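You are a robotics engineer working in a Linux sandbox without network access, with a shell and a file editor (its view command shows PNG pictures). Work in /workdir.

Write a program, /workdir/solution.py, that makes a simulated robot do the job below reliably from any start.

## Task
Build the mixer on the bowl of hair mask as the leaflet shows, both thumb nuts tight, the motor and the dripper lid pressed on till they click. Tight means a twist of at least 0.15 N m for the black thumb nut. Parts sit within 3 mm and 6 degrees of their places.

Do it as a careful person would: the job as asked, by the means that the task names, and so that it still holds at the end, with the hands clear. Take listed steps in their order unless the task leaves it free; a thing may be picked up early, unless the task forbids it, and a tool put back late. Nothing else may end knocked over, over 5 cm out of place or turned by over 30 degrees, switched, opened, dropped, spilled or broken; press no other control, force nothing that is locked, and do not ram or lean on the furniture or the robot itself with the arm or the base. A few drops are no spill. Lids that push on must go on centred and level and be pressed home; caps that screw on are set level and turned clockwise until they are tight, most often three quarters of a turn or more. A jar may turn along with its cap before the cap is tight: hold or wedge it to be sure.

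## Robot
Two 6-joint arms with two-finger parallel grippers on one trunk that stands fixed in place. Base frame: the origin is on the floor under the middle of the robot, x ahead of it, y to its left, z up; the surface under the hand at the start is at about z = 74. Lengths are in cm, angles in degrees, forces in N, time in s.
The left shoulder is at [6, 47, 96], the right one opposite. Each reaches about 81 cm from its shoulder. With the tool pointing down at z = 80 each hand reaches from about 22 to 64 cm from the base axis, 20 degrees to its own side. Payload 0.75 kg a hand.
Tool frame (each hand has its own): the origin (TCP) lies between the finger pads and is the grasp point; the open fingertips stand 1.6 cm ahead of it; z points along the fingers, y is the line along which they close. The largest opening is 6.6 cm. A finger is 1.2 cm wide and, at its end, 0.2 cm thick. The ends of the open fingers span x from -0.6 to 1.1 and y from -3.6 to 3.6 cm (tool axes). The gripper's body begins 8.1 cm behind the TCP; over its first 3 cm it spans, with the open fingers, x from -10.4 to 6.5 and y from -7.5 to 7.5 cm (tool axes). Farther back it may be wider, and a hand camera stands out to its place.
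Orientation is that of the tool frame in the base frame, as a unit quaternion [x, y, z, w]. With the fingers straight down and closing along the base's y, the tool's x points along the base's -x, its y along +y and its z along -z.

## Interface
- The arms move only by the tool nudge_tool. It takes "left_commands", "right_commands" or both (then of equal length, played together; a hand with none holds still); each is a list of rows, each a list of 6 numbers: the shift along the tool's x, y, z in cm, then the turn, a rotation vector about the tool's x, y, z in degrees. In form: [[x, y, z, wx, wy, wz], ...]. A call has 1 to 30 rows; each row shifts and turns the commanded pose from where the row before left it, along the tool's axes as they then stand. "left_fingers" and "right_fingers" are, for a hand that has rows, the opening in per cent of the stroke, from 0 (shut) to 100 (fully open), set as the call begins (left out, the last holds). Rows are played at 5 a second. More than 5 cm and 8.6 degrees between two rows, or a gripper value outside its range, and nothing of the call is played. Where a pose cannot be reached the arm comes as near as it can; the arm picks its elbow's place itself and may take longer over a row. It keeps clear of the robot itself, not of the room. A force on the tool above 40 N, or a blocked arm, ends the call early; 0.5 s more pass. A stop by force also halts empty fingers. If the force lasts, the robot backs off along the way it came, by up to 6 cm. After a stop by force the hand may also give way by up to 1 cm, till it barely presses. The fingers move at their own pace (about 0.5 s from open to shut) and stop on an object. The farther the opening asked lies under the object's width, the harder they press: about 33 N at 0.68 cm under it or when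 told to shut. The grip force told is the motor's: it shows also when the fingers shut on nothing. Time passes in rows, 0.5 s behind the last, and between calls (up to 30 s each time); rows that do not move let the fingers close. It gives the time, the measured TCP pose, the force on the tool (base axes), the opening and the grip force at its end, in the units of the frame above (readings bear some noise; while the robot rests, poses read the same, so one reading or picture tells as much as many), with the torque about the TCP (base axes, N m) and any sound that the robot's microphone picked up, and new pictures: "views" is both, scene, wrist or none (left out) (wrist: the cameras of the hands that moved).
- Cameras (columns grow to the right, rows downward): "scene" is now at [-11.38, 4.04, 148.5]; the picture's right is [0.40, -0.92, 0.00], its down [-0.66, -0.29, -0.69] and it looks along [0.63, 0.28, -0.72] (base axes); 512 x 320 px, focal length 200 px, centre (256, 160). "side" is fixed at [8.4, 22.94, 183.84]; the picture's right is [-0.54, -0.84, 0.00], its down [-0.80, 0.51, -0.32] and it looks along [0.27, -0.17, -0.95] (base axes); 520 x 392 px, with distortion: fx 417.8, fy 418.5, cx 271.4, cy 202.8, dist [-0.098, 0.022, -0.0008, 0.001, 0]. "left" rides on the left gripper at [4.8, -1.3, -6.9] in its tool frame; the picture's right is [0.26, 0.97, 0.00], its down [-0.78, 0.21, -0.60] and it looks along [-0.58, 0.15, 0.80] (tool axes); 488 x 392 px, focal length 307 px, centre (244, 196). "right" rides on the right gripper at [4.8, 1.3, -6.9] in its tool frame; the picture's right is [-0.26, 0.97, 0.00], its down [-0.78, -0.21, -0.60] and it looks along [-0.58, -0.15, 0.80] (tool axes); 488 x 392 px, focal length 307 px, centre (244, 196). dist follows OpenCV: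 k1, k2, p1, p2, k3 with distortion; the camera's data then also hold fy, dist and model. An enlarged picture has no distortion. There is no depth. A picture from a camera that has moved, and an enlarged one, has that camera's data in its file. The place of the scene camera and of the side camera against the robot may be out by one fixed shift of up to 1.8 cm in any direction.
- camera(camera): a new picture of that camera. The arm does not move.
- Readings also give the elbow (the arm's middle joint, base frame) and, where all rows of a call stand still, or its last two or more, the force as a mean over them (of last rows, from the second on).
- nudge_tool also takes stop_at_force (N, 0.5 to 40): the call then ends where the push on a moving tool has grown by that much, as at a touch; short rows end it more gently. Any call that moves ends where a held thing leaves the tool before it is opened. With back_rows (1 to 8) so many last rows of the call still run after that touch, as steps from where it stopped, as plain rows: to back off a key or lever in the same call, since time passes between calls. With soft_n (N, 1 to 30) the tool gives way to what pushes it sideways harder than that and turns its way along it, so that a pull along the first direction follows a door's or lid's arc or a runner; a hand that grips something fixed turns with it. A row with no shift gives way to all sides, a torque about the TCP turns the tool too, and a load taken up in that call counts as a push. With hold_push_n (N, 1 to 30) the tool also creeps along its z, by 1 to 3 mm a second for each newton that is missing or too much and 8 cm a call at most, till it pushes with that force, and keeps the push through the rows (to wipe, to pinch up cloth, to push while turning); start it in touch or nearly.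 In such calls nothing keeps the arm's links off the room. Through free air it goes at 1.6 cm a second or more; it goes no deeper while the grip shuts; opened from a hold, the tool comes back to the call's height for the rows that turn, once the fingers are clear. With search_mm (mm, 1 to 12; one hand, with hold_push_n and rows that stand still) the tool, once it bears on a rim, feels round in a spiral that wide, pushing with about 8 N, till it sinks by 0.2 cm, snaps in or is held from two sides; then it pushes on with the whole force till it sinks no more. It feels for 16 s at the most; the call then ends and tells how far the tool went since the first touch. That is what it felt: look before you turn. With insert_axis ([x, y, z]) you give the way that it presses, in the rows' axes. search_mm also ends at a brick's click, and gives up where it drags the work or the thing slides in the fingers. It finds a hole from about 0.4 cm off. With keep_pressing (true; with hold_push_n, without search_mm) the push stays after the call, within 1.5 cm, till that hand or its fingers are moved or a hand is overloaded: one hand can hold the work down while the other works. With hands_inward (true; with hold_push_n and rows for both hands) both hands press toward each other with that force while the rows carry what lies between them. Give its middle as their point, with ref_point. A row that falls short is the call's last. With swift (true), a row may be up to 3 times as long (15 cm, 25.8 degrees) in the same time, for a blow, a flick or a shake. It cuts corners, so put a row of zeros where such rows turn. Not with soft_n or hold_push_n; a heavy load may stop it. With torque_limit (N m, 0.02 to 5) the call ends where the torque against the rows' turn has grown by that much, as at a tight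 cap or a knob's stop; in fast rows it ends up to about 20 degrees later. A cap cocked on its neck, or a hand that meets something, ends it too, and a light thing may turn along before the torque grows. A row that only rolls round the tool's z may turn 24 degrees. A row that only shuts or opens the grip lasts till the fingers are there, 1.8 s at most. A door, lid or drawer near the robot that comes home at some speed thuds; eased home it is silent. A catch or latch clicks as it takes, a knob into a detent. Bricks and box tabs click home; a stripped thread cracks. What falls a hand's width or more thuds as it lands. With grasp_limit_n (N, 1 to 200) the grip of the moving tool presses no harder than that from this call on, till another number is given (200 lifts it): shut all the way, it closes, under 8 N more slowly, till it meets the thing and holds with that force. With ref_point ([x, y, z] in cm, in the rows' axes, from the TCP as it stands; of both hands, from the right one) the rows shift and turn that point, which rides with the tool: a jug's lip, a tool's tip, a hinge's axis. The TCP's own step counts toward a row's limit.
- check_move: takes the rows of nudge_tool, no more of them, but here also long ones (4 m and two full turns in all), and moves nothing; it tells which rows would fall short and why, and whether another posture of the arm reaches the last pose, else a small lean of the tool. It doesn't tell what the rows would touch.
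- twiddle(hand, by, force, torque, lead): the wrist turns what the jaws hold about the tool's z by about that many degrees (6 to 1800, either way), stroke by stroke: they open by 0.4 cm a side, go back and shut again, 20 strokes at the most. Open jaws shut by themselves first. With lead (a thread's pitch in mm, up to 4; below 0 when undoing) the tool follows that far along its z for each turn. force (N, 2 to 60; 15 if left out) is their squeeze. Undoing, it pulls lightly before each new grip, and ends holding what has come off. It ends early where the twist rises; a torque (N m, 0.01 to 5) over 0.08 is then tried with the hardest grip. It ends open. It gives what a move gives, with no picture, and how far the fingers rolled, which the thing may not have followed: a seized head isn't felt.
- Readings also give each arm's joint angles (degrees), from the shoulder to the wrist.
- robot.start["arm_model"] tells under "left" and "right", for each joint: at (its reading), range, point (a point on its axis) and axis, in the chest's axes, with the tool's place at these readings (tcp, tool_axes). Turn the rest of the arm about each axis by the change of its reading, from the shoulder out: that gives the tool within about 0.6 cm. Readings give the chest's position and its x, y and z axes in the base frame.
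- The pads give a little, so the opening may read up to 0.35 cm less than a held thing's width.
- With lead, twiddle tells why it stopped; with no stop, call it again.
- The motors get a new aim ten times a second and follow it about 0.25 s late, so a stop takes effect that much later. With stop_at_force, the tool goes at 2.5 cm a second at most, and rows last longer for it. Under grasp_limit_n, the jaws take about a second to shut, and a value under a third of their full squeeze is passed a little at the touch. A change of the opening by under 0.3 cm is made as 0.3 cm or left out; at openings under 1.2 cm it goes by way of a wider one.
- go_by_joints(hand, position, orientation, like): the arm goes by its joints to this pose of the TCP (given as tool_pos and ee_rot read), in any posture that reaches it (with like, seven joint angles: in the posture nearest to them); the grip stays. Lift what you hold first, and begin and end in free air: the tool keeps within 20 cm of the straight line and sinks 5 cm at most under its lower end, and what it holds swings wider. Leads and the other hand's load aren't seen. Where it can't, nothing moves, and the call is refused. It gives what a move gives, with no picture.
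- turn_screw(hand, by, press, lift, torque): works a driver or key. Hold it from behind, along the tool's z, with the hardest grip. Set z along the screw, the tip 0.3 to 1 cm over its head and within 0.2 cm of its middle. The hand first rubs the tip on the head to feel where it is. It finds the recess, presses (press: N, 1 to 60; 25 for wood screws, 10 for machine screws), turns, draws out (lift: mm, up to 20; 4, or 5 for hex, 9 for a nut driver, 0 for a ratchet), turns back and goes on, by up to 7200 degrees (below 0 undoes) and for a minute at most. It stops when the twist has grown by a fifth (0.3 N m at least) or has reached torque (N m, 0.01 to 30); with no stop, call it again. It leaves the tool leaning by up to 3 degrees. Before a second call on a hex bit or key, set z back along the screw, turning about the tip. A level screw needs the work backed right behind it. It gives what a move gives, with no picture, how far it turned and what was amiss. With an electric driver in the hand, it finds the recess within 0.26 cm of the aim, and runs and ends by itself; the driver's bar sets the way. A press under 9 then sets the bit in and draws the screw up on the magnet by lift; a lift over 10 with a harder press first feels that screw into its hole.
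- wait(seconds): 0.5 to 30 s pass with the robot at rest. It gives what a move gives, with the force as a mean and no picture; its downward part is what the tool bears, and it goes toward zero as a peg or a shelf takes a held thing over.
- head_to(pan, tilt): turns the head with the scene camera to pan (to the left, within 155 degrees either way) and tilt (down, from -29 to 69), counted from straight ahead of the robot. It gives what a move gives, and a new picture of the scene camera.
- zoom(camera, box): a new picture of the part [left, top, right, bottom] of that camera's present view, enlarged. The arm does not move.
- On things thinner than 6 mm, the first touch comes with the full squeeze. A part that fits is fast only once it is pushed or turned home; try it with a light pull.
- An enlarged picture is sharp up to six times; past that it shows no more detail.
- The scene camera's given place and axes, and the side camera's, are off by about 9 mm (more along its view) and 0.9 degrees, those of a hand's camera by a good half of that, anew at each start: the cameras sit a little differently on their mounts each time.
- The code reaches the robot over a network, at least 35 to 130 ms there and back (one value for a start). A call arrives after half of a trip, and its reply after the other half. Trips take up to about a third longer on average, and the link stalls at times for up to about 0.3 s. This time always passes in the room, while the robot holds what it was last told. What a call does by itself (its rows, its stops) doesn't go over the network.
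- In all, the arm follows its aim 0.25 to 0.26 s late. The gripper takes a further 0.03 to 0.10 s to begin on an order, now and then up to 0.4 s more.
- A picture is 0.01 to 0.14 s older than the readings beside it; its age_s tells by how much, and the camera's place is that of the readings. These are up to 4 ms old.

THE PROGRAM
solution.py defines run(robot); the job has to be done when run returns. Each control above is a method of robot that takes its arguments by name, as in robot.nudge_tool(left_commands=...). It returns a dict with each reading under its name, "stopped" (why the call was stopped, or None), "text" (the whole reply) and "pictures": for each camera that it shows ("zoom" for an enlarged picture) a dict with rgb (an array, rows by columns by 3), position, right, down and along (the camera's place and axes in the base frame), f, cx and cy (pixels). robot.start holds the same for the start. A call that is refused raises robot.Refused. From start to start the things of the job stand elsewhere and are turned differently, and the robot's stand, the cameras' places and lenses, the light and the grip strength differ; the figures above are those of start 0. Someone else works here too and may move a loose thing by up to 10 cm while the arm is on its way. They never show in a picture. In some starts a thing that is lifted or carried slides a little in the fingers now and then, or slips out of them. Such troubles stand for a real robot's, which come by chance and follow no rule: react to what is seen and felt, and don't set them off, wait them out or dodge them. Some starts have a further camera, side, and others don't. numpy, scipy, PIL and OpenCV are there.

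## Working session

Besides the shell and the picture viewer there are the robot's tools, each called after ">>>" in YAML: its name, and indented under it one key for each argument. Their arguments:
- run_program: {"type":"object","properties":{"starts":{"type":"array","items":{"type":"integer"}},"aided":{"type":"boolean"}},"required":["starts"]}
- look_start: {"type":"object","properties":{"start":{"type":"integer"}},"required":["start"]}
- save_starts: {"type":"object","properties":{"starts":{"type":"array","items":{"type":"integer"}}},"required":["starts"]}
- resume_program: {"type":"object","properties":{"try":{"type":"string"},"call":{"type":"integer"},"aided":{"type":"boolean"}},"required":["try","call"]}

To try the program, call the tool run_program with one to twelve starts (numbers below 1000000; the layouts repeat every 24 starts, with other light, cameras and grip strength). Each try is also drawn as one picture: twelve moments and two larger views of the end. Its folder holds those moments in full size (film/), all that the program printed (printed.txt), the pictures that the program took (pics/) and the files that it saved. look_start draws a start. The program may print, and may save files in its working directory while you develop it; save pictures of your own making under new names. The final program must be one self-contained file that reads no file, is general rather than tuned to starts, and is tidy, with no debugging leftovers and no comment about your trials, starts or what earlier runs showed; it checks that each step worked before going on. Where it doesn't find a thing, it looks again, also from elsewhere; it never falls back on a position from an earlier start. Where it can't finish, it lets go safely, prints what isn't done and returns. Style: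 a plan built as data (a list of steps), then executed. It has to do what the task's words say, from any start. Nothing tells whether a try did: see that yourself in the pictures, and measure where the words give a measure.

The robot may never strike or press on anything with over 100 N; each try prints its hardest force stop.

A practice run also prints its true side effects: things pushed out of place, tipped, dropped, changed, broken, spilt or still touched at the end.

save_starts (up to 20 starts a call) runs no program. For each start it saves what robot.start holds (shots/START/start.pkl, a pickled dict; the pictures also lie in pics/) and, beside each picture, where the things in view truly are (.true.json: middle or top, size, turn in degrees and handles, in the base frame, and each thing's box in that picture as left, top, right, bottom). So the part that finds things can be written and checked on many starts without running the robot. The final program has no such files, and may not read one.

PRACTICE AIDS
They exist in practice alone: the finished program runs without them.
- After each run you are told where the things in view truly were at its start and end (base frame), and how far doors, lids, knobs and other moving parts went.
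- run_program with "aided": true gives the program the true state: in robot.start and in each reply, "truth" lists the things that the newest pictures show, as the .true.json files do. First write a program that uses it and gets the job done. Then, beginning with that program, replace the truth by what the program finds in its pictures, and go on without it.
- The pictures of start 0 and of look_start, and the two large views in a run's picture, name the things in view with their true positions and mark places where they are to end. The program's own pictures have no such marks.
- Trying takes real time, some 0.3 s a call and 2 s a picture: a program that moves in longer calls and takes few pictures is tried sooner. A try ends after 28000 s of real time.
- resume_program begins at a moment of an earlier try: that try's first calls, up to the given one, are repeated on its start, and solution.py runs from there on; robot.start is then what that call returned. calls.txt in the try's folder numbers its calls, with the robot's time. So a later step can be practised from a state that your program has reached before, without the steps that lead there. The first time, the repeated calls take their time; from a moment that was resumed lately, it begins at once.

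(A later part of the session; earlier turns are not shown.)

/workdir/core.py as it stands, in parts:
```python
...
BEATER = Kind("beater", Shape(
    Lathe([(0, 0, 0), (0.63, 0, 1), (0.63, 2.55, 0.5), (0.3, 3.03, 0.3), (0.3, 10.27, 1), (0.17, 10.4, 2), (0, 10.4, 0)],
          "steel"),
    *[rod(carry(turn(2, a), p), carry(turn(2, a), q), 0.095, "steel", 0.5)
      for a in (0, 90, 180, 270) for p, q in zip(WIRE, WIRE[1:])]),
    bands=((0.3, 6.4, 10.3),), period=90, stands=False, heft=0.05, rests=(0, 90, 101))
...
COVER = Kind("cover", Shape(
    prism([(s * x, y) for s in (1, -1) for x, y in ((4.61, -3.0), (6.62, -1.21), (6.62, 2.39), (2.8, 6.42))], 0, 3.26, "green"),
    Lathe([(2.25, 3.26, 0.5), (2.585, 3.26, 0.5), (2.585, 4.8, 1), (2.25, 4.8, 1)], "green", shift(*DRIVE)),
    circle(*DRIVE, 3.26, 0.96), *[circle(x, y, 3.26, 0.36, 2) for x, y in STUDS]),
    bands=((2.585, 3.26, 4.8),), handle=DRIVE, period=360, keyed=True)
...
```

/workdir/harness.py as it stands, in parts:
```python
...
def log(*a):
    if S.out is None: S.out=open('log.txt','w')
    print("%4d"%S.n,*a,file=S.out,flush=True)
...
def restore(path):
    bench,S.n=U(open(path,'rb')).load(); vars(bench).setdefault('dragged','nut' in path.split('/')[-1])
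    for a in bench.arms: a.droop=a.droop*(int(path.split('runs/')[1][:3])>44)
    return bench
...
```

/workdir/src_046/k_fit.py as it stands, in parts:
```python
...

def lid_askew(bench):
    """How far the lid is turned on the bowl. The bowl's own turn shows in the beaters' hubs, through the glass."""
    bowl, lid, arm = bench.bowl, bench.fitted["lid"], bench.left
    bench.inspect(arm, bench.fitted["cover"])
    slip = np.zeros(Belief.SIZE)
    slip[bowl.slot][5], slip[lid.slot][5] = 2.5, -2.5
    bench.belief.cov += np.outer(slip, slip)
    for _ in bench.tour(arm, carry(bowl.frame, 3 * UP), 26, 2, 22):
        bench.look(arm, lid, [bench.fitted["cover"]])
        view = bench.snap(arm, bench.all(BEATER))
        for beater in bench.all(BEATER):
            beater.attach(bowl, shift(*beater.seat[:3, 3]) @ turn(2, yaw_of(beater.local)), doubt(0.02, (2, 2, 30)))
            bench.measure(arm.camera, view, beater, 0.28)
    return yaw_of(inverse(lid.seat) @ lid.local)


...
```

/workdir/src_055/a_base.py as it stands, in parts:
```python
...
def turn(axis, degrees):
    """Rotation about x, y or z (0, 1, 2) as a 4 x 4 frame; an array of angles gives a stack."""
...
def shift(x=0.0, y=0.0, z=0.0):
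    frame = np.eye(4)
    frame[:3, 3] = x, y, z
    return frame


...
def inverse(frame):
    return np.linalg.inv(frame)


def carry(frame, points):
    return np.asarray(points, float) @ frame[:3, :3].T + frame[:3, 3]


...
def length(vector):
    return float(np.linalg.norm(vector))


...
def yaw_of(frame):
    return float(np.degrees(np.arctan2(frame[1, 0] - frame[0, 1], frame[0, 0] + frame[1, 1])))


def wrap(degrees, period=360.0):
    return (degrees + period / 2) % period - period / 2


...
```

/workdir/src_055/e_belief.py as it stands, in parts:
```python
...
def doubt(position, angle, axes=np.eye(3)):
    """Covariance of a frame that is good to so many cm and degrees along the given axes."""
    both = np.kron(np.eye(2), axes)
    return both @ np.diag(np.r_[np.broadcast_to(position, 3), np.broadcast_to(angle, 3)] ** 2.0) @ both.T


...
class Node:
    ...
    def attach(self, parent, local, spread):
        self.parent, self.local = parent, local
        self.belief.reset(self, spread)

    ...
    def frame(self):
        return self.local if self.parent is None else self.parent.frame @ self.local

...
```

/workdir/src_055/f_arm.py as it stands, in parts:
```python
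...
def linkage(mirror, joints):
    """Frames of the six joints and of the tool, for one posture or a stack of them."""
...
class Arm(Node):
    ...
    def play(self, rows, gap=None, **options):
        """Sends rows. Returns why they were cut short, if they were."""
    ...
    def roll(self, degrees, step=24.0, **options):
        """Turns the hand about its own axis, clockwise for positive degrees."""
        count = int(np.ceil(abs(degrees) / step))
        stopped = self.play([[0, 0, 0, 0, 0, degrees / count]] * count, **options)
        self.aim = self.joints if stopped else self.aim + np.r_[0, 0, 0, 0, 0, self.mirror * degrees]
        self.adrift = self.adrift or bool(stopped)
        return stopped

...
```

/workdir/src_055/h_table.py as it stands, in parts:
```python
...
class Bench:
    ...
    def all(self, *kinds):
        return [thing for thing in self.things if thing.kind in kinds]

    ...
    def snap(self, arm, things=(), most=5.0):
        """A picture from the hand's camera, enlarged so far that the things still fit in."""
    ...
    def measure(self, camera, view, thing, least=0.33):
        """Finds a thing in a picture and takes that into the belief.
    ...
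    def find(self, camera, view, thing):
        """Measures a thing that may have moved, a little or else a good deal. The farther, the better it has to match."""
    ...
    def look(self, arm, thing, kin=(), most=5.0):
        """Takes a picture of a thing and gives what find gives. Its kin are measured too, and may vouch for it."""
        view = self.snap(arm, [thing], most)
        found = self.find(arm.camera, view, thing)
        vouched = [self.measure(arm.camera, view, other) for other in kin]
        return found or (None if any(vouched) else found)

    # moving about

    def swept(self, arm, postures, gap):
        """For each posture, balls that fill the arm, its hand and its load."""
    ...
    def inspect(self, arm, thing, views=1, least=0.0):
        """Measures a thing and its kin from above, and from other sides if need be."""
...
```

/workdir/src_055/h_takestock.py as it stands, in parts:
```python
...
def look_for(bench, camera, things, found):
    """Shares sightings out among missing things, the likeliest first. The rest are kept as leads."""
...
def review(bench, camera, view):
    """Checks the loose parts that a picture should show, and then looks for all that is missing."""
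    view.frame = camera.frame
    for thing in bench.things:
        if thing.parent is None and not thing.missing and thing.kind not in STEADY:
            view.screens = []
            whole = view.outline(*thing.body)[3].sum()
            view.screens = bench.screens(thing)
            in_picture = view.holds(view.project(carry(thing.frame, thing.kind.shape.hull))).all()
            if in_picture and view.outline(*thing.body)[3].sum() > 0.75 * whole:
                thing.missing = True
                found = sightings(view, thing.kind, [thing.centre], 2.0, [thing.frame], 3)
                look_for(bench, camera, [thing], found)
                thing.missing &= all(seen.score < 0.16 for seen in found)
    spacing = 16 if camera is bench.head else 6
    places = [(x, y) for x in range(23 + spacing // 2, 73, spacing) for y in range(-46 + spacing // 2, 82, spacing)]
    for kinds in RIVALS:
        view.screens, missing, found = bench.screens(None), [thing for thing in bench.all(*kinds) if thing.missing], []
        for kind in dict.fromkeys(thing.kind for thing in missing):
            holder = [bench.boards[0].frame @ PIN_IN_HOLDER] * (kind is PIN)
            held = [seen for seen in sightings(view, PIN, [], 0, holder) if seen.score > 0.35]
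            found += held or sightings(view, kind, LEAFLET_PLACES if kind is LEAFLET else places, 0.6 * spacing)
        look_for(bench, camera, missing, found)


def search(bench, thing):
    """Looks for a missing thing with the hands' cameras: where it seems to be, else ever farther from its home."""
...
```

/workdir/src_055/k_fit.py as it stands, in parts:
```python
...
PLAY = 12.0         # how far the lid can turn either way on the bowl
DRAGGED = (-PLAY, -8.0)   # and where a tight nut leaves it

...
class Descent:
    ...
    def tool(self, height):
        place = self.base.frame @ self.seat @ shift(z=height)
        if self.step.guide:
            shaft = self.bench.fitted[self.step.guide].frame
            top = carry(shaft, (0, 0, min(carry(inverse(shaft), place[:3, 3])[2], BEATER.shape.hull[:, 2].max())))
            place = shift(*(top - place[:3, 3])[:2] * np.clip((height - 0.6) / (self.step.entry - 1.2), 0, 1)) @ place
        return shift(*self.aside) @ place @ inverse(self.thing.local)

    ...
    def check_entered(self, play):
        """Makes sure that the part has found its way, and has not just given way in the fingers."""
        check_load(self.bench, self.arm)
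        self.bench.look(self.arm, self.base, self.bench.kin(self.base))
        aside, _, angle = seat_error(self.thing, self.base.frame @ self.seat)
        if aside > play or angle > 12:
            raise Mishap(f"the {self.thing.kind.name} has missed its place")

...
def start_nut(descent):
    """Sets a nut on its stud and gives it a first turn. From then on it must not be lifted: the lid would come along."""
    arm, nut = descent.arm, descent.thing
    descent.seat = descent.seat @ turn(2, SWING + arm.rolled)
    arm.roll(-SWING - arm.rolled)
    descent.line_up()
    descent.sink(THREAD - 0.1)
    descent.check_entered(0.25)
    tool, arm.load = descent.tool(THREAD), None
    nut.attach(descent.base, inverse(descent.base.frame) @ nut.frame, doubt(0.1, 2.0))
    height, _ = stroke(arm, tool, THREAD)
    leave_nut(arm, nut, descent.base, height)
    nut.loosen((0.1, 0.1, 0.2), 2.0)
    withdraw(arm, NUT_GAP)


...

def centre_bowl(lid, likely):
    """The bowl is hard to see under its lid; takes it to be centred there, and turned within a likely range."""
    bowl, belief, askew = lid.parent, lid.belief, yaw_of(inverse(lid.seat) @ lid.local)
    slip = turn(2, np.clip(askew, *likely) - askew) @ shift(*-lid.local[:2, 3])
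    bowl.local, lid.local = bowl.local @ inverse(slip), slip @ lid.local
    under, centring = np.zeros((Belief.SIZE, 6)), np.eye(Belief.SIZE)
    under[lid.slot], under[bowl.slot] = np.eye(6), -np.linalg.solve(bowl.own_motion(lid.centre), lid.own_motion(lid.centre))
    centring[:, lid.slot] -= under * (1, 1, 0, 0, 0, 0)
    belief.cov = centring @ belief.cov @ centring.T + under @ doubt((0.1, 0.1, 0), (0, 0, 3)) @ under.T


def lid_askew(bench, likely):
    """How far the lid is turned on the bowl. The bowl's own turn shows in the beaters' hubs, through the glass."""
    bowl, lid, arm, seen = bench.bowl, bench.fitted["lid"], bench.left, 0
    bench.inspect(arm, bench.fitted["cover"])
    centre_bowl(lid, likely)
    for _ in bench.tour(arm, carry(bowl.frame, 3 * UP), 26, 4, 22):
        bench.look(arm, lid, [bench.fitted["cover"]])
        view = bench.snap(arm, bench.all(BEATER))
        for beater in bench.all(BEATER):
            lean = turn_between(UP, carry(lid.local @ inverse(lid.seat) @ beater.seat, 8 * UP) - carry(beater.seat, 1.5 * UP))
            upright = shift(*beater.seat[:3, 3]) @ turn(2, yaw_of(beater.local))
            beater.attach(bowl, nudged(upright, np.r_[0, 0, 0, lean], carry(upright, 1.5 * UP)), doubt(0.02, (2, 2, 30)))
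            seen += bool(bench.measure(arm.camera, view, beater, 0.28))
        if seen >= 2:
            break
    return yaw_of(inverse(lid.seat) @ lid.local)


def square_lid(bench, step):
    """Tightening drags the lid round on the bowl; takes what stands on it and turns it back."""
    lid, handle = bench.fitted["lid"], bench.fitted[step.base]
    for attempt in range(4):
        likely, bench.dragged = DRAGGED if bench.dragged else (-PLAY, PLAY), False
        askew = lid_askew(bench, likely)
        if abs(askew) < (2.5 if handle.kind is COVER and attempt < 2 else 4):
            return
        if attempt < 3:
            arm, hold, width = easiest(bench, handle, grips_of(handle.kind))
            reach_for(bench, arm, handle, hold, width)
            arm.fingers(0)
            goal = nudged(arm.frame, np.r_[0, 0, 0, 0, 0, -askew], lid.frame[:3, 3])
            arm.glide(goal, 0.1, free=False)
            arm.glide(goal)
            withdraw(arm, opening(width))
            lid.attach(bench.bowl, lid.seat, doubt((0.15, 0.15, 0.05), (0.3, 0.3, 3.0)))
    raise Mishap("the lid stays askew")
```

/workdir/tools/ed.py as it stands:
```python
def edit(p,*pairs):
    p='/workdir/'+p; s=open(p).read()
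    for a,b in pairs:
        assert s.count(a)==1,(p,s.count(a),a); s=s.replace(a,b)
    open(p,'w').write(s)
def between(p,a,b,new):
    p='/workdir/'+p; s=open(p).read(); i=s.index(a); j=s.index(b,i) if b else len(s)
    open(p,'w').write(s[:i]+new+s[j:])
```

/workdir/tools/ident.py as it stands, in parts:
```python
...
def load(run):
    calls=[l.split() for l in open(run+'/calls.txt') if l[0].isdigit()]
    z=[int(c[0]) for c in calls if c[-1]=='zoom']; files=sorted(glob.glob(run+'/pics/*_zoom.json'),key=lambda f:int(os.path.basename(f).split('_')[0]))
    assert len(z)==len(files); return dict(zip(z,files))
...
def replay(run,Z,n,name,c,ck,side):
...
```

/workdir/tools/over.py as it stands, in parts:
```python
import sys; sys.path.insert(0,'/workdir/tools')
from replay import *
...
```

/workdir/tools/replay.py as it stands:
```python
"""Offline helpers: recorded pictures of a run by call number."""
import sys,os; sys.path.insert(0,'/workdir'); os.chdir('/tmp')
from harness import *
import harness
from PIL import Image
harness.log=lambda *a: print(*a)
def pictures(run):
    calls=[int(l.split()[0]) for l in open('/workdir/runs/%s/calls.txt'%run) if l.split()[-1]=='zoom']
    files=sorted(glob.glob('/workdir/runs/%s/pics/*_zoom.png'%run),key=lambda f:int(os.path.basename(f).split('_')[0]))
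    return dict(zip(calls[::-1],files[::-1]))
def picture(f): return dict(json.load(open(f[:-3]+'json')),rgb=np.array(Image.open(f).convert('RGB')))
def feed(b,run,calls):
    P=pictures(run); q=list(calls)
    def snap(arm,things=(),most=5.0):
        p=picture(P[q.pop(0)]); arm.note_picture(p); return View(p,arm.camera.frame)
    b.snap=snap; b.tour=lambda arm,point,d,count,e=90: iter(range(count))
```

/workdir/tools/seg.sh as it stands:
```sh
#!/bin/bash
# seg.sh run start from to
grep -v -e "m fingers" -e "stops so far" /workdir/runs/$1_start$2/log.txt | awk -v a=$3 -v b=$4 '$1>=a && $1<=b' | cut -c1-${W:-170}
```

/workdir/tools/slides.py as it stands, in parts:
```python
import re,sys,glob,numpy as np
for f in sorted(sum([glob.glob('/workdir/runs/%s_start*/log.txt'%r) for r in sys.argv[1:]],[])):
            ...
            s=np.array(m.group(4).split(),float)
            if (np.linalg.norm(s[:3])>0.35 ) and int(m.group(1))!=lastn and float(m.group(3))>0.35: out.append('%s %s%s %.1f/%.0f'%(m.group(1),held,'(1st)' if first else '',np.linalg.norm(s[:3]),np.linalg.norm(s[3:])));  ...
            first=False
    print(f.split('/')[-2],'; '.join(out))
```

```bash
cd /workdir && cat > /tmp/t6.py <<'E'
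import sys; sys.path.insert(0,'/workdir/tools')
from replay import *
import re
harness.log=lambda *a: None
errs=[]
for run in sys.argv[1:]:
    L=open('/workdir/runs/%s/log.txt'%run).read().split('\n')
    segs=[];a=None
    for l in L:
        if 'STEP lid square on' in l or (a and '  fingers' in l and ' m ' not in l): a=int(l.split()[0])
        if 'ASKEW' in l and a: segs.append((a,int(l.split()[0]),l))
        if 'STEP motor' in l: break
    if not segs: continue
    b=restore('/workdir/runs/%s/ck/thumb nut 1 still tight.pkl'%run); P=pictures(run); out=[]
    for k,(a,e,l) in enumerate(segs):
        calls=sorted(c for c in P if a<c<=e)
        feed(b,run,calls)
        b.tour=lambda arm,point,d,count,e=90: iter(range(count if e==90 else (len(calls)-1)//2))
        b.dragged=k==0
        try: r=core.lid_askew(b)
        except Exception as x: r=np.nan; print(repr(x))
        y=[float(v) for v in re.findall(r"', (-?[\d.]+)\)",l)]
        t=wrap(y[1]-y[0],180); out.append('%5.1f was %5s true %3d'%(r,l.split()[2],t)); errs.append((k>0,r-t,float(l.split()[2])-t))
        lid=b.fitted['lid']; lid.attach(b.bowl, lid.seat, doubt((0.15, 0.15, 0.05), (0.3, 0.3, 3.0)))
    print(run,' | '.join(out),flush=True)
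E=np.array(errs)
for k in (0,1): x=E[E[:,0]==k]; print(k,'mean',np.nanmean(x[:,1:],0),'rms',np.sqrt(np.nanmean(x[:,1:]**2,0)),'max',np.nanmax(abs(x[:,1:]),0))
E
python3 - <<'E'
import sys; sys.path.insert(0,'/workdir/tools')
from ed import *
edit('src/k_fit.py',
('''def centre_bowl(lid, likely):
    """The bowl is hard to see under its lid; takes it to be centred there, and turned within a likely range."""
    bowl, belief, askew = lid.parent, lid.belief, yaw_of(inverse(lid.seat) @ lid.local)
    slip = turn(2, np.clip(askew, *likely) - askew) @ shift(*-lid.local[:2, 3])
''','''def centre_bowl(lid, dragged):
    """The bowl is hard to see under its lid; takes it to be centred there, and turned within the lid's play."""
    bowl, belief, askew = lid.parent, lid.belief, yaw_of(inverse(lid.seat) @ lid.local)
    slip = turn(2, np.clip(askew, *DRAGGED if dragged else (-PLAY, PLAY)) - askew) @ shift(*-lid.local[:2, 3])
'''),
('''under @ doubt((0.1, 0.1, 0), (0, 0, 3)) @ under.T''','''under @ doubt((0.1, 0.1, 0), (0, 0, 0.5 + dragged)) @ under.T'''),
('''def lid_askew(bench, likely):''','''def lid_askew(bench):'''),
('''    centre_bowl(lid, likely)
''','''    centre_bowl(lid, bench.dragged)
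    bench.dragged = False
'''),
('''doubt(0.02, (2, 2, 30)))''','''doubt((0.15, 0.15, 0.02), (2, 2, 30)))'''),
('''        likely, bench.dragged = DRAGGED if bench.dragged else (-PLAY, PLAY), False
        askew = lid_askew(bench, likely)
''','''        askew = lid_askew(bench)
'''),
('DRAGGED = (-PLAY, -8.0)   # and where a tight nut leaves it','DRAGGED = (-11.0, -9.0)   # and where a tight nut leaves it'))
E
python3 tools/build.py; cd /workdir/runs; (python3 /tmp/t6.py $(ls -d 053_start* 054_start1*) > /tmp/o1.txt 2>&1 &  python3 /tmp/t6.py $(ls -d 054_start[79]* 055_start*) > /tmp/o2.txt 2>&1; wait); cat /tmp/o1.txt /tmp/o2.txt
```

```text
053_start40  -7.7 was  -3.3 true  -5 |  -3.4 was  -2.0 true  -2
053_start49  -9.8 was  -8.7 true -10 |  -3.0 was   1.5 true  -6
053_start53  -8.7 was  -7.7 true  -9 |  -1.3 was  -0.5 true  -2
053_start56 -11.4 was -12.0 true -12 |   0.3 was  -2.3 true   0
053_start76  -9.1 was  -8.5 true -10 |  -0.6 was  -1.8 true  -1
053_start78  -9.2 was  -8.9 true -11 |  -0.6 was  -0.5 true  -3
053_start81 -11.0 was -10.2 true -10 |  -0.1 was  -0.8 true   1
053_start82  -9.2 was  -6.9 true  -7 |  -2.2 was  -2.4 true  -1
053_start83 -10.4 was  -9.0 true -11 |  -1.3 was  -1.8 true  -1
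053_start84 -10.9 was -12.5 true -10 |   0.6 was  -0.8 true   1
053_start86 -10.2 was  -8.5 true -10 |  -2.0 was  -1.4 true  -2
053_start87 -11.3 was -12.0 true -12 |   0.2 was  -1.9 true   0
054_start103  -9.3 was  -7.2 true -10 |  -1.9 was  -2.5 true  -2
054_start104 -11.3 was  -9.7 true -10 |  -1.1 was   0.6 true   0
054_start109 -10.6 was  -9.1 true  -9 |  -1.6 was  -2.2 true   0
054_start113 -11.0 was -11.2 true -13 |  -0.5 was  -1.0 true  -2
054_start114  -9.3 was -10.6 true -10 |   0.6 was   0.2 true   0
054_start115  -9.0 was  -7.0 true  -8 |  -2.4 was  -2.9 true  -1 |   0.7 was  -0.2 true   2
0 mean [-0.12  0.78] rms [1.27 1.45] max [2.66 2.8 ]
1 mean [-0.03 -0.19] rms [1.26 2.28] max [3.05 7.5 ]
054_start78  -8.9 was  -7.8 true  -9 |  -0.6 was  -0.6 true  -1
054_start96  -9.8 was  -8.9 true -10 |  -1.3 was  -2.1 true  -1
054_start97 -10.6 was  -9.4 true -10 |  -1.2 was  -1.0 true  -1
054_start98 -10.8 was -11.3 true  -9 |   0.8 was   2.6 true   2 |  -1.4 was  -1.7 true   0
055_start100  -8.9 was  -9.6 true -12 |  -0.3 was  -1.8 true  -2
055_start105 -11.2 was -11.8 true -10 |   0.5 was  -0.9 true   1
055_start106 -11.7 was  -9.8 true -11 |  -1.4 was  -3.9 true  -1 |   1.1 was   0.8 true   2
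055_start107  -8.7 was  -7.8 true  -8 |  -0.8 was  -4.5 true   0 |   4.2 was  13.9 true   5 |  -8.6 was  -0.7 true  -9
055_start109 -11.0 was  -9.1 true -10 |  -2.1 was  -2.3 true  -1
055_start110 -10.2 was  -8.6 true -10 |  -2.1 was  -1.5 true  -2
055_start115 -10.3 was  -9.8 true -11 |  -1.4 was  -2.8 true  -1 |   1.2 was   1.5 true   2
055_start98  -5.0 was  -9.2 true -11 |  -2.4 was   0.1 true  -3
055_start99 -11.2 was -12.4 true -11 |   1.0 was  -0.5 true   2
0 mean [0.27 0.5 ] rms [2.03 1.47] max [6.02 2.4 ]
1 mean [-0.37  0.14] rms [0.83 3.4 ] max [1.7 8.9]
```

```bash
cd /workdir && sed -i 's/^harness.log=lambda.*/harness.log=(lambda *a: print(*a)) if len(sys.argv)==2 else (lambda *a: None)/' /tmp/t6.py; python3 /tmp/t6.py 055_start98 | cut -c1-130 | head -30; tools/seg.sh 055 98 712 725 | cut -c1-140
```

```text
  m l cover score 0.64 seen 237 step [ 0.02  0.03 -0.03 -0.14 -0.36 -0.03] chi 3
  m l lid score 0.38 seen 110 step [-0.01 -0.01 -0.02  0.1   0.38  0.12] chi 4
  m l thumb nut score 0.64 seen 165 step [ 0.   -0.01 -0.03  0.05  0.12 -0.05] chi 1
  m l thumb nut score 0.57 seen 184 step [ 0.02  0.01 -0.01  0.24  0.28  0.02] chi 2
  m l lid score 0.61 seen 151 step [-0.    0.08 -0.02 -0.28  0.43  0.15] chi 7
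  m l cover score 0.50 seen 190 step [-0.    0.05  0.09 -0.53  0.2  -0.66] chi 18
  m FAIL l beater score 0.25 seen 106 step [-0.06  0.01  0.   -1.13 -1.17  2.7 ] chi 1
  m l lid score 0.58 seen 56 step [-0.04 -0.13  0.02  0.03  0.02  0.01] chi 2
  m l cover score 0.54 seen 189 step [ 0.    0.    0.03 -0.18 -0.92  0.26] chi 20
  m l lid score 0.59 seen 131 step [ 0.01  0.12  0.05  0.3  -0.02  0.11] chi 6
  m l cover score 0.57 seen 157 step [-0.    0.01  0.04 -0.28 -0.59 -0.02] chi 13
  m l lid score 0.33 seen 97 step [ 0.13 -0.19  0.01 -0.18  1.24 -0.  ] chi 48
  m l lid score 0.33 seen 106 step [-0.01 -0.22  0.06  0.03  0.56  6.27] chi 12
  m l lid score 0.33 seen 106 step [-0.01 -0.22  0.07  0.03  0.64  6.34] chi 1
  m FAIL l lid score 0.33 seen 106 step [-0.01 -0.22  0.07  0.04  0.7   6.31] chi 0
  m FAIL l cover score 0.16 seen 235 step [-0.08 -0.07 -0.01 -0.62  0.29 -1.96] chi 37
ASKEW -5.0 bowl 79.1 lid -105.9 []
  m l cover score 0.66 seen 210 step [-0.07 -0.12 -0.04  0.06 -0.76 -3.04] chi 5
  m l lid score 0.36 seen 124 step [-0.04 -0.01  0.01 -0.03 -0.31 -0.6 ] chi 5
  m l blue gear score 0.64 seen 90 step [ 0.15 -0.16 -0.66  0.02  0.17  0.15] chi 10
  m l thumb nut score 0.53 seen 164 step [-0.   -0.   -0.07  0.09 -0.19  0.03] chi 1
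  m l thumb nut score 0.60 seen 151 step [ 0.05 -0.03 -0.03  0.03  0.18  0.1 ] chi 3
  m l lid score 0.56 seen 71 step [0.02 0.23 0.04 0.05 0.32 0.92] chi 7
  m l cover score 0.51 seen 202 step [-0.01 -0.    0.01 -0.4  -0.41 -0.7 ] chi 10
  m l beater score 0.30 seen 48 step [ 0.03 -0.21 -0.04  0.4  -1.42  2.88] chi 1
  m l beater score 0.29 seen 117 step [-0.02 -0.18 -0.05 -0.04 -1.14  2.01] chi 1
ASKEW -2.4 bowl 78.6 lid -103.8 []
055_start98  -5.0 was  -9.2 true -11 |  -2.4 was   0.1 true  -3
0 mean [6.02 1.8 ] rms [6.02 1.8 ] max [6.02 1.8 ]
1 mean [0.55 3.1 ] rms [0.55 3.1 ] max [0.55 3.1 ]
 712   m l cover score 0.65 seen 256 step [ 0.02  0.03 -0.03 -0.14 -0.36 -0.04] chi 3 true [-0.34  0.13 -0.06] tilt 0.4/0
 712   m l lid score 0.39 seen 190 step [-0.01 -0.   -0.01  0.05  0.45 -0.1 ] chi 5 true [-0.28  0.09  0.03] tilt 0.4/0
 712   m l thumb nut score 0.64 seen 165 step [-0.01 -0.02 -0.03  0.06  0.08  0.  ] chi 1 true [-0.34  0.11  0.05] tilt 0.3/0
 712   m l thumb nut score 0.57 seen 184 step [ 0.03  0.   -0.    0.26  0.3   0.04] chi 2 true [-0.3   0.13 -0.04] tilt 0.6/0
 712  travel left [-16.  38.  82.  56.  84. 145.] short -0.1
 714   m l lid score 0.61 seen 151 step [-0.    0.08 -0.03 -0.27  0.4   0.26] chi 5 true [-0.28  0.09  0.02] tilt 0.1/0
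 714   m l cover score 0.46 seen 221 step [-0.02 -0.06  0.05 -0.65 -0.14 -0.31] chi 15 true [-0.35  0.14 -0.06] tilt 0.4/0
 715   m FAIL l beater score 0.25 seen 107 step [-0.05 -0.05  0.02 -1.08 -1.87  1.39] chi 3 true [-0.35  0.18 -0.02] tilt 4.4/3
 715  travel left [ 69.  42.  62. -27.  85. 101.] short -0.4
 718   m l lid score 0.57 seen 146 step [-0.04 -0.11  0.02  0.28  0.02 -0.16] chi 2 true [-0.28  0.08  0.01] tilt 0.2/0
 718   m l cover score 0.52 seen 255 step [ 0.01 -0.01  0.03 -0.16 -0.72  0.19] chi 15 true [-0.35  0.13 -0.05] tilt 0.1/0
 719  travel left [ 51.  -2. 130.  -7.  19.  55.] short -0.2
 721   m l lid score 0.58 seen 162 step [ 0.06  0.13  0.04  0.18 -0.04  0.19] chi 4 true [-0.24  0.13  0.02] tilt 0.4/0
 721   m l cover score 0.58 seen 237 step [-0.01  0.    0.04 -0.26 -0.62 -0.15] chi 13 true [-0.32  0.18 -0.04] tilt 0.2/0
 722  travel left [ 25.  54.  35.  29.  97. 146.] short -0.2
 724   m l lid score 0.33 seen 118 step [ 0.02 -0.21  0.01 -0.17 -0.06  0.  ] chi 10 true [-0.22  0.01  0.02] tilt 0.6/0
 724   m l lid score 0.43 seen 123 step [ 0.16 -0.2   0.01 -0.25  1.87 -0.14] chi 18 true [-0.09 -0.06  0.01] tilt 1.2/0
 724   m l lid score 0.42 seen 126 step [ 0.15 -0.2   0.   -0.31  1.91 -3.61] chi 7 true [-0.09 -0.07  0.01] tilt 1.3/0
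 724   m FAIL l lid score 0.37 seen 125 step [ 0.02 -0.22  0.05 -0.03  0.83  1.6 ] chi 0 true [-0.24  0.13  0.01] tilt 0.5/0
 724   m l cover score 0.41 seen 300 step [-0.2  -0.03 -0.01  0.17 -0.94  0.04] chi 35 true [-0.31 -0.04 -0.08] tilt 0.9/0
 725 ASKEW -9.2 bowl 76.9 lid -112.3 [('mixer bowl', -102.0), ('bowl lid', -113.0)]
 725  travel left [ 50.  42.  53. -14.  85. -78.] short -0.2
```

```bash
cd /workdir && python3 - <<'E'
import re,glob
for f in sorted(glob.glob('runs/05[345]_start*/log.txt')):
    y0=None
    for l in open(f):
        m=re.search(r"roll .*'l lid', \[.*?\], (\S+),",l)
        if m and y0 is None: y0=float(m.group(1))
        m=re.search(r"ASKEW (\S+) bowl (\S+) lid (\S+) .*'mixer bowl', (\S+?)\).*'bowl lid', (\S+?)\)",l)
        if m:
            a,b,ld,tb,tl=map(float,m.groups()); w=lambda x:(x+90)%180-90
            print('%s:%d/%d'%(f.split('/')[1][-6:].replace('art',''),w(tl-y0),w(tl-tb)),end='  '); break
E
grep -n "dragged" src/*.py
```

```text
t40:-11/-5  t49:-5/-10  t53:-13/-9  t56:-13/-12  t76:-11/-10  t78:-9/-11  t81:-14/-10  t82:-8/-7  t83:-12/-11  t84:-13/-10  t86:-11/-10  t87:-15/-12  103:-10/-10  104:-16/-10  109:-9/-9  113:-25/-13  114:-7/-10  115:-7/-8  t78:-9/-9  t96:-10/-10  t97:-9/-10  t98:-13/-9  100:-6/-12  105:-16/-10  106:-12/-11  107:-10/-8  109:-11/-10  110:-12/-10  115:-11/-11  t98:-14/-11  t99:-13/-11  src/h_table.py:20:        self.fitted, self.done, self.clutter, self.dragged = {"bowl": self.bowl}, set(), [], False
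src/k_fit.py:254:    bench.dragged = True
src/k_fit.py:259:def centre_bowl(lid, dragged):
src/k_fit.py:262:    slip = turn(2, np.clip(askew, *DRAGGED if dragged else (-PLAY, PLAY)) - askew) @ shift(*-lid.local[:2, 3])
src/k_fit.py:267:    belief.cov = centring @ belief.cov @ centring.T + under @ doubt((0.1, 0.1, 0), (0, 0, 0.5 + dragged)) @ under.T
src/k_fit.py:274:    centre_bowl(lid, bench.dragged)
src/k_fit.py:275:    bench.dragged = False
```

```bash
cd /workdir && python3 - <<'E'
import sys; sys.path.insert(0,'/workdir/tools')
from ed import *
edit('src/k_fit.py',
('''    bowl, lid, arm, seen = bench.bowl, bench.fitted["lid"], bench.left, 0
    bench.inspect(arm, bench.fitted["cover"])
''','''    bowl, lid, cover, arm, seen = bench.bowl, bench.fitted["lid"], bench.fitted["cover"], bench.left, 0
    bench.inspect(arm, cover)
'''),
('''        bench.look(arm, lid, [bench.fitted["cover"]])
''','''        view = bench.snap(arm, [lid])
        for part in (cover, lid):
            bench.measure(arm.camera, view, part)
'''))
E
python3 tools/build.py; cd /workdir/runs; (python3 /tmp/t6.py $(ls -d 053_start* 054_start1*) > /tmp/o1.txt 2>&1 &  python3 /tmp/t6.py $(ls -d 054_start[79]* 055_start*) > /tmp/o2.txt 2>&1; wait); tail -qn2 /tmp/o1.txt /tmp/o2.txt; grep -h -e start98 -e start107 -e start49 -e start40 /tmp/o1.txt /tmp/o2.txt
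```

```text
0 mean [0.01 0.78] rms [1.25 1.45] max [2.67 2.8 ]
1 mean [ 0.21 -0.19] rms [1.43 2.28] max [4.58 7.5 ]
0 mean [-0.15  0.5 ] rms [1.12 1.47] max [2.7 2.4]
1 mean [-0.15  0.14] rms [1.  3.4] max [1.98 8.9 ]
053_start40  -7.7 was  -3.3 true  -5 |  -3.5 was  -2.0 true  -2
053_start49  -8.9 was  -8.7 true -10 |  -1.4 was   1.5 true  -6
054_start98 -11.2 was -11.3 true  -9 |   0.4 was   2.6 true   2 |  -2.0 was  -1.7 true   0
055_start107  -8.7 was  -7.8 true  -8 |  -0.8 was  -4.5 true   0 |   4.4 was  13.9 true   5 |  -7.3 was  -0.7 true  -9
055_start98 -11.3 was  -9.2 true -11 |  -1.7 was   0.1 true  -3
```

```bash
cd /workdir && python3 - <<'E'
import sys; sys.path.insert(0,'/workdir/tools')
from ed import *
edit('src/h_table.py',
('''        """Takes a picture of a thing and gives what find gives. Its kin are measured too, and may vouch for it."""
        view = self.snap(arm, [thing], most)
        found = self.find(arm.camera, view, thing)
        vouched = [self.measure(arm.camera, view, other) for other in kin]
''','''        """Takes a picture of a thing and gives what find gives. Its kin are measured too, and may vouch for it."""
        view = self.snap(arm, [thing], most)
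        found, vouched = self.find(arm.camera, view, thing), []
        for other in kin:
            if found is None and other.kind is COVER:   # it hides the lid, and stands in for it
                found = None if self.find(arm.camera, view, other) != 0 else 0
            else:
                vouched.append(self.measure(arm.camera, view, other))
'''))
edit('src/k_fit.py',
('''    descent.check_entered(0.25)
''','''    try:
        descent.check_entered(0.25)
    except Mishap:
        arm.roll(-10)   # it may have caught the thread all the same
        raise
'''))
E
python3 tools/build.py; cat > /tmp/t7.py <<'E'
import sys; sys.path.insert(0,'/workdir/tools')
from replay import *
run='055_start102'
b=restore('/workdir/runs/%s/ck/bowl within reach.pkl'%run)
old=core.sightings
def sg(view,kind,*a):
    r=old(view,kind,*a)
    if kind is BEATER:
        for s in r[:8]: print('    ',carry(s.frame,kind.shape.centre),s.frame[:3,2],'%.3f'%s.score)
    return r
core.sightings=sg
for t in b.all(BEATER): print(t.centre,t.frame[:3,2])
feed(b,run,[64,66]); b.inspect(b.left,b.bowl)
review(b,b.left.camera,b.snap(b.left))
E
python3 /tmp/t7.py
```

```text
[34.5  71.4  75.75] [-0.22  0.97  0.04]
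[31.89 73.33 75.84] [-0.    1.    0.07]
  m l bowl score 0.71 seen 512 step [ 0.   -0.02  0.08  0.05 -0.11 -0.07] chi 1
     [34.32 71.49 75.78] [-0.26  0.97 -0.01] 0.279
     [34.33 71.47 75.78] [-0.26  0.97 -0.01] 0.273
     [34.53 71.34 76.71] [-0.21  0.98 -0.04] 0.240
     [32.44 71.06 75.98] [0.09 0.99 0.08] 0.225
     [34.55 71.7  79.68] [ 0.09 -0.14  0.99] 0.222
     [34.3  71.86 80.95] [ 0.16 -0.16  0.97] 0.216
     [34.2  69.36 77.11] [ 0.27 -0.87 -0.4 ] 0.190
     [33.4  69.32 75.56] [ 0.26 -0.96 -0.11] 0.178
  spot beater [34.29 71.52 75.54] tilt 90 [0.28 0.27 0.24]
     [32.44 71.15 76.44] [-0.01 -0.99  0.16] 0.305
     [31.79 73.25 75.67] [ 0.04  1.   -0.04] 0.264
     [32.84 72.35 76.02] [-0.07  0.97 -0.24] 0.256
     [32.7  75.27 75.99] [0.15 0.99 0.05] 0.196
     [31.88 76.83 74.24] [ 0.14  0.99 -0.08] 0.185
     [32.15 74.78 73.57] [-0.2   0.97 -0.12] 0.156
     [34.44 71.84 84.07] [ 0.2  -0.16  0.97] 0.151
     [33.11 74.52 79.31] [0.01 0.19 0.98] 0.151
  spot beater [32.42 71.16 76.36] tilt 80 [0.3  0.26 0.26]
```

```bash
cd /workdir && python3 - <<'E'
import sys; sys.path.insert(0,'/workdir/tools')
from ed import *
edit('src/h_takestock.py',
('''                look_for(bench, camera, [thing], found)
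''','''                for seen in found:
                    agrees = length(carry(seen.frame, thing.kind.shape.centre) - thing.centre) < 1.2
                    seen.score += 0.06 * (agrees and seen.score > 0.2 and seen.frame[:3, 2] @ thing.frame[:3, 2] > 0.96)
                look_for(bench, camera, [thing], found)
'''))
s=open('/workdir/tools/slides.py').read()
s=s.replace("import re,sys,glob,numpy as np","import re,sys,glob,json,numpy as np\nsys.path.insert(0,'/workdir'); import core\ndef tool(f,n,side):\n    d=[x for x in map(json.loads,open(f.replace('log.txt','servo.jsonl'))) if x['n']<=n and x['side'][0]==side][-1]\n    return core.linkage(1 if side=='r' else -1,np.array(d['q']))[-1][:3,:3]\nnp.set_printoptions(precision=1,suppress=True)")
s=s.replace("out.append('%s %s%s %.1f/%.0f'%(m.group(1),held,'(1st)' if first else '',np.linalg.norm(s[:3]),np.linalg.norm(s[3:])))","R=tool(f,int(m.group(1)),w[2]); np.linalg.norm(s[3:])<3 and out.append('%s %s%s %s g%s'%(m.group(1),held,'(1st)' if first else '',s[:3]@R,-R[2]))")
s=s.replace("    print(f.split","    out and print(f.split")
open('/workdir/tools/slides2.py','w').write(s)
E
python3 tools/build.py; python3 /tmp/t7.py | grep spot; python3 tools/slides2.py 053 054 055
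```

```text
  spot beater [34.29 71.52 75.54] tilt 90 [0.34 0.33 0.3 ]
  spot beater [31.74 73.29 75.48] tilt 92 [0.3  0.32 0.26]Traceback (most recent call last):
  File "/workdir/tools/slides2.py", line 26, in <module>
    if (np.linalg.norm(s[:3])>0.35 ) and int(m.group(1))!=lastn and float(m.group(3))>0.35: R=tool(f,int(m.group(1)),w[2]); np.linalg.norm(s[3:])<3 and out.append('%s %s%s %s g%s'%(m.group(1),held,'(1st)' if first else '',s[:3]@R,-R[2])); lastn=int(m.group(1))
                                                                                              ~~~~^^^^^^^^^^^^^^^^^^^^^^^^
  File "/workdir/tools/slides2.py", line 4, in tool
    d=[x for x in map(json.loads,open(f.replace('log.txt','servo.jsonl'))) if x['n']<=n and x['side'][0]==side][-1]
                                 ~~~~^^^^^^^^^^^^^^^^^^^^^^^^^^^^^^^^^^^^
FileNotFoundError: [Errno 2] No such file or directory: '/workdir/runs/053_start40/servo.jsonl'
```

```bash
cd /workdir && ls runs/*/servo.jsonl | tail -3; ls runs/055_start101 runs/055_start101/pics | head -20; python3 - <<'E'
s=open('/workdir/tools/slides2.py').read()
a=s.index('def tool'); b=s.index('np.set_print')
s=s[:a]+'''sys.path.insert(0,'/workdir/tools'); import replay
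lens=np.array([[0.26,0.97,0],[-0.78,0.21,-0.6],[-0.58,0.15,0.8]])
def tool(f,n,side):
    j=json.load(open(replay.pictures(f.split('/')[-2])[n][:-3]+'json')); L=lens.copy()
    if side=='r': L=np.array([[-0.26,0.97,0],[-0.78,-0.21,-0.6],[-0.58,-0.15,0.8]])
    return np.array([j['right'],j['down'],j['along']]).T@L
'''+s[b:]+'\n'
s=s.replace("np.set_printoptions(precision=1,suppress=True)","np.set_printoptions(precision=1,suppress=True)")
open('/workdir/tools/slides2.py','w').write(s)
E
python3 tools/slides2.py 053 054 055
```

```text
runs/037_start6/servo.jsonl
runs/037_start8/servo.jsonl
runs/037_start9/servo.jsonl
runs/055_start101:
calls.txt
ck
film
film.png
log.txt
m
pics
printed.txt
solution.py

runs/055_start101/pics:
000_left.json
000_left.png
000_right.json
000_right.png
000_scene.json
000_scene.png
000_side.json
000_side.png
053_start40 109 beater [ 0.  -0.   0.5] g[-0.  0.  1.]
053_start49 75 beater [-0.  -0.   0.6] g[-0. -0.  1.]; 853 OUT motor p105
053_start56 616 drip pin [-0.1  0.3  0.4] g[0.8 0.  0.6]
053_start78 124 beater(1st) [ 0.1 -0.   0.4] g[-0.7  0.   0.7]
053_start82 778 motor [ 0.2  0.2 -0.4] g[0.  0.6 0.8]
053_start84 92 beater [ 0.  -0.   0.6] g[0. 0. 1.]; 529 thumb nut [-0.1  0.   0.4] g[ 0. -0.  1.]
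054_start103 876 dripper [ 0.1 -0.1  0.4] g[0.4 0.4 0.8]; 988 drip pin [0.1 0.2 0.6] g[-0.5 -0.7 -0.5]; 1004 drip pin [-0.3  0.3 -0. ] g[ 0.7 -0.   0.7]
054_start104 175 lid [0.1 0.  0.4] g[0.2 0.  1. ]; 939 dripper lid [0.  0.  0.5] g[-0.  0.  1.]; 971 drip pin [ 0.  -0.1  0.4] g[-0.5  0.5  0.7]
054_start109 561 thumb nut [-0.   0.1  0.4] g[-0.2  0.   1. ]; 585 thumb nut [-0.3  0.1  0.3] g[0. 0. 1.]; 744 OUT motor p-120; 963 drip pin [-0.2 -0.1  0.3] g[0.7 0.  0.7]; 980 drip pin [ 0.4 -0.  -0.3] g[ 0.5 -0.4  0.8]
054_start113 148 lid [-0.1  0.   1.1] g[-0.1  0.   1. ]
054_start115 149 lid [ 0.  -0.   0.7] g[ 0. -0.  1.]; 403 OUT cover p-30
054_start78 924 drip pin [-0.1  0.1  0.3] g[-0.5  0.5  0.7]
054_start98 571 thumb nut [-0.4 -0.   0. ] g[-0.1  0.   1. ]; 792 OUT motor p90
055_start100 81 beater [-0.  -0.   0.4] g[-0. -0.  1.]; 650 thumb nut [-0.   0.   0.4] g[ 0. -0.  1.]; 954 drip pin [-0.1  0.6 -0.2] g[-0.6 -0.5  0.7]
055_start101 369 blue gear [-0.3  0.1  0.8] g[ 1.  -0.   0.3]; 585 thumb nut [-0.5  0.  -0.1] g[-0.  0.  1.]
055_start106 803 motor(1st) [-0.1  0.   0.5] g[-0.3  0.   1. ]; 807 motor [ 0.2  0.1 -0.3] g[0.  0.7 0.7]
055_start108 449 OUT cover p30
055_start115 233 bush [0.3 0.  0.5] g[0.7 0.  0.8]
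```

```bash
cd /workdir && cat src/b_solids.py
```

```text
# ---------------------------------------------------------------- solids


def strokes(starts, ends, spacing):
    """Points and directions along straight edges."""
    span = np.linalg.norm(ends - starts, axis=1)
    counts = np.maximum(np.round(span / spacing).astype(int), 1)
    index = np.repeat(np.arange(len(starts)), counts)
    share = (np.arange(len(index)) - np.repeat(np.cumsum(counts) - counts, counts) + 0.5) / counts[index]
    return starts[index] + share[:, None] * (ends - starts)[index], unit(ends - starts)[index], index


class Lathe:
    """A turned solid. The profile runs anticlockwise through (radius, height, weight of that edge)."""

    def __init__(self, profile, colour, frame=None, outline=1.0):
        profile = np.array(profile, float)
        self.corners, self.weights = profile[:, :2], profile[:, 2]
        self.steps = np.roll(self.corners, -1, 0) - self.corners
        self.walls = (self.corners[:, 0] + np.roll(self.corners[:, 0], -1)) > 1e-6
        self.colour, self.outline = colour, outline
        self.frame = np.eye(4) if frame is None else frame
        self.back = inverse(self.frame)
        self.hull = carry(self.frame, [(*xy, z) for r, z in self.corners for xy in ring(r, 16)])

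    def edges(self, eye, spacing):
        eye = carry(self.back, eye)
        found = []
        for (radius, z), weight in zip(self.corners, self.weights):
            if weight > 0:
                xy = ring(1.0, max(int(2 * np.pi * radius / spacing), 12), 7.0)
                flat = np.zeros(len(xy))
                found.append((np.c_[radius * xy, flat + z], np.c_[-xy[:, 1], xy[:, 0], flat], flat + weight))
        sides = (self.steps[:, 1] > 0.5 * spacing) & self.walls & (self.outline > 0)
        start, step = self.corners[sides], self.steps[sides]
        cosine = (start[:, 0] + step[:, 0] / step[:, 1] * (eye[2] - start[:, 1])) / max(length(eye[:2]), 1e-6)
        seen = np.abs(cosine) < 0.97
        if seen.any():
            start, end = np.tile(start[seen], (2, 1)), np.tile((start + step)[seen], (2, 1))
            angle = np.arctan2(eye[1], eye[0]) + np.r_[np.arccos(cosine[seen]), -np.arccos(cosine[seen])]
            way = np.c_[np.cos(angle), np.sin(angle)]
            points, along, _ = strokes(np.c_[way * start[:, :1], start[:, 1]], np.c_[way * end[:, :1], end[:, 1]], spacing)
            found.append((points, along, np.full(len(points), self.outline)))
        return [(carry(self.frame, p), d @ self.frame[:3, :3].T, w) for p, d, w in found]

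    def hit(self, eye, rays):
        """How far along each ray the solid begins."""
        eye, rays = carry(self.back, eye), rays @ self.frame[:3, :3]
        (r, z), (dr, dz) = self.corners[self.walls].T, self.steps[self.walls].T
        flat = np.abs(dz) < 1e-6
        rise = np.where(np.abs(rays[:, 2:]) < 1e-9, 1e-9, rays[:, 2:])
        a0, b0, c0 = (rays[:, :2] ** 2).sum(1)[:, None], (rays[:, :2] @ eye[:2])[:, None], eye[:2] @ eye[:2]
        t = (z[flat] - eye[2]) / rise
        share = (np.sqrt(np.maximum(a0 * t * t + 2 * b0 * t + c0, 0)) - r[flat]) / dr[flat]
        nearest = np.where((share >= 0) & (share <= 1) & (t > 0), t, np.inf).min(1, initial=np.inf)
        r, z, slope, dz = r[~flat], z[~flat], dr[~flat] / dz[~flat], dz[~flat]
        m, k = r + slope * (eye[2] - z), slope * rise
        a, b, c = a0 - k * k + 1e-12, b0 - m * k, c0 - m * m
        square = b * b - a * c
        root = np.sqrt(np.maximum(square, 0))
        for t in ((-b - root) / a, (-b + root) / a):
            share = (eye[2] + t * rise - z) / dz
            good = (square > 0) & (share >= 0) & (share <= 1) & (t > 0)
            nearest = np.minimum(nearest, np.where(good, t, np.inf).min(1, initial=np.inf))
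        return nearest

    def distance(self, points):
        points = carry(self.back, points)
        r = np.hypot(points[:, :1], points[:, 1:2]) - self.corners[self.walls, 0]
        z = points[:, 2:] - self.corners[self.walls, 1]
        dr, dz = self.steps[self.walls].T
        share = np.clip((r * dr + z * dz) / (dr * dr + dz * dz), 0, 1)
        gap = np.sqrt(((r - share * dr) ** 2 + (z - share * dz) ** 2).min(1))
        crossings = ((z >= 0) != (z >= dz)) & (r < z * dr / np.where(dz == 0, 1, dz))
        return np.where(crossings.sum(1) % 2 == 1, -gap, gap)


class Block:
    """A convex solid round the given corners."""

    def __init__(self, corners, colour, weight=1.0):
        self.hull, self.colour = np.array(corners, float), colour
        hull = ConvexHull(self.hull)
        self.planes = hull.equations[np.unique(hull.equations.round(4), axis=0, return_index=True)[1]]
        ends = [(np.delete(face, k), i, j) for i, face in enumerate(hull.simplices)
                for k, j in enumerate(hull.neighbors[i]) if i < j and hull.equations[i, :3] @ hull.equations[j, :3] < 0.999]
        self.ends = self.hull[np.array([e[0] for e in ends])]
        self.faces = hull.equations[np.array([e[1:] for e in ends])]
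        self.weight = weight

    def edges(self, eye, spacing):
        facing = (self.faces @ np.r_[eye, 1] > 0).sum(1)
        if self.weight == 0 or not facing.any():
            return []
        points, along, index = strokes(self.ends[facing > 0, 0], self.ends[facing > 0, 1], spacing)
        sharp = 1 - (self.faces[:, 0, :3] * self.faces[:, 1, :3]).sum(1)
        return [(points, along, self.weight * np.where(facing == 1, 1, np.minimum(sharp, 1))[facing > 0][index])]

    def hit(self, eye, rays):
        height, closing = self.planes @ np.r_[eye, 1], rays @ self.planes[:, :3].T
        t = -height / np.where(np.abs(closing) < 1e-9, 1e-9, closing)
        enter, leave = np.where(closing < 0, t, 0).max(1), np.where(closing >= 0, t, np.inf).min(1)
        return np.where((enter > 0) & (enter < leave), enter, np.inf)

    def distance(self, points):
        return (points @ self.planes[:, :3].T + self.planes[:, 3]).max(1)


class Trace:
    """Edges without a body: a closed line of corners on a face that looks up (1) or down (-1)."""

    colour = None

    def __init__(self, outline, z, weight=1.0, facing=1):
        self.hull, self.weight, self.facing = np.c_[outline, np.full(len(outline), z)], weight, facing

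    def edges(self, eye, spacing):
        if (eye[2] - self.hull[0, 2]) * self.facing < 0:
            return []
        starts, ends = self.hull, np.roll(self.hull, -1, 0)
        points, along, _ = strokes(starts, ends, spacing)
        stride = max(int(len(points) * spacing / np.linalg.norm(ends - starts, axis=1).sum()), 1)
        stride -= 1 - stride % 2
        return [(points[::stride], along[::stride], np.full(len(points[::stride]), self.weight))]


class Bore(Trace):
    """A round hole in a level face; rims are (radius, depth, weight), from the face down."""

    def __init__(self, x, y, z, rims):
        super().__init__(ring(rims[0][0], 8) + (x, y), z)
        self.middle, self.rims = np.array([x, y, z]), rims

    def edges(self, eye, spacing):
        eye, found = eye - self.middle, []
        for k, (radius, depth, weight) in enumerate(self.rims if eye[2] > 0 else ()):
            xy = ring(1.0, max(int(2 * np.pi * radius / spacing), 12), 7.0)
            points = np.c_[radius * xy, np.full(len(xy), -depth)]
            keep = np.ones(len(xy), bool)
            for wide, level, _ in self.rims[:k]:
                passing = points + (eye - points) * (depth - level) / (eye[2] + depth)
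                keep &= np.linalg.norm(passing[:, :2], axis=1) < wide
            points = points + (eye - points) * depth / (eye[2] + depth) + self.middle
            found.append((points[keep], np.c_[-xy[:, 1], xy[:, 0], 0 * xy[:, 0]][keep], np.full(keep.sum(), weight)))
        return found


def circle(x, y, z, radius, weight=1.0):
    return Trace(ring(radius, 72) + (x, y), z, weight)


def prism(outline, low, high, colour):
    return Block([(*xy, z) for xy in outline for z in (low, high)], colour)


def box(x, y, z, colour=None, weight=1.0):
    return Block([(a, b, c) for a in x for b in y for c in z], colour, weight)


def rod(start, end, radius, colour, outline=1.0):
    way = np.subtract(end, start)
    frame = make_frame(rotation_of(turn_between(UP, way)), start)
    return Lathe([(0, 0, 0), (radius, 0, 0), (radius, length(way), 0), (0, length(way), 0)], colour, frame, outline)


class Shape:
    """Solids and traces that make up one rigid thing. Glass solids hide nothing."""

    def __init__(self, *pieces):
        self.pieces = pieces
        self.solids = [p for p in pieces if not isinstance(p, Trace)]
        self.opaque = [p for p in self.solids if p.colour != "glass"]
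        self.hull = np.vstack([p.hull for p in pieces])
        self.centre = (self.hull.min(0) + self.hull.max(0)) / 2
        self.half = np.ptp(self.hull, axis=0) / 2
        self.radius = float(np.linalg.norm(self.hull - self.centre, axis=1).max())

    def edges(self, eye, spacing):
        found = [e for piece in self.pieces for e in piece.edges(eye, spacing)]
        return [np.concatenate(column) for column in zip(*found)]

    def hit(self, eye, rays):
        return np.array([solid.hit(eye, rays) for solid in self.opaque])

    def distance(self, points):
        return np.min([solid.distance(points) for solid in self.solids], axis=0)


def depth_along(bodies, eye, rays):
    """How far each ray runs before it meets one of the (shape, frame) bodies."""
    depth = np.full(len(rays), np.inf)
    for shape, frame in bodies:
        centre = carry(frame, shape.centre) - eye
        near = centre @ centre - np.maximum(rays @ centre, 0) ** 2 < shape.radius ** 2
        if near.any():
            found = shape.hit(carry(inverse(frame), eye), rays[near] @ frame[:3, :3]).min(0, initial=np.inf)
            depth[near] = np.minimum(depth[near], found)
    return depth
```

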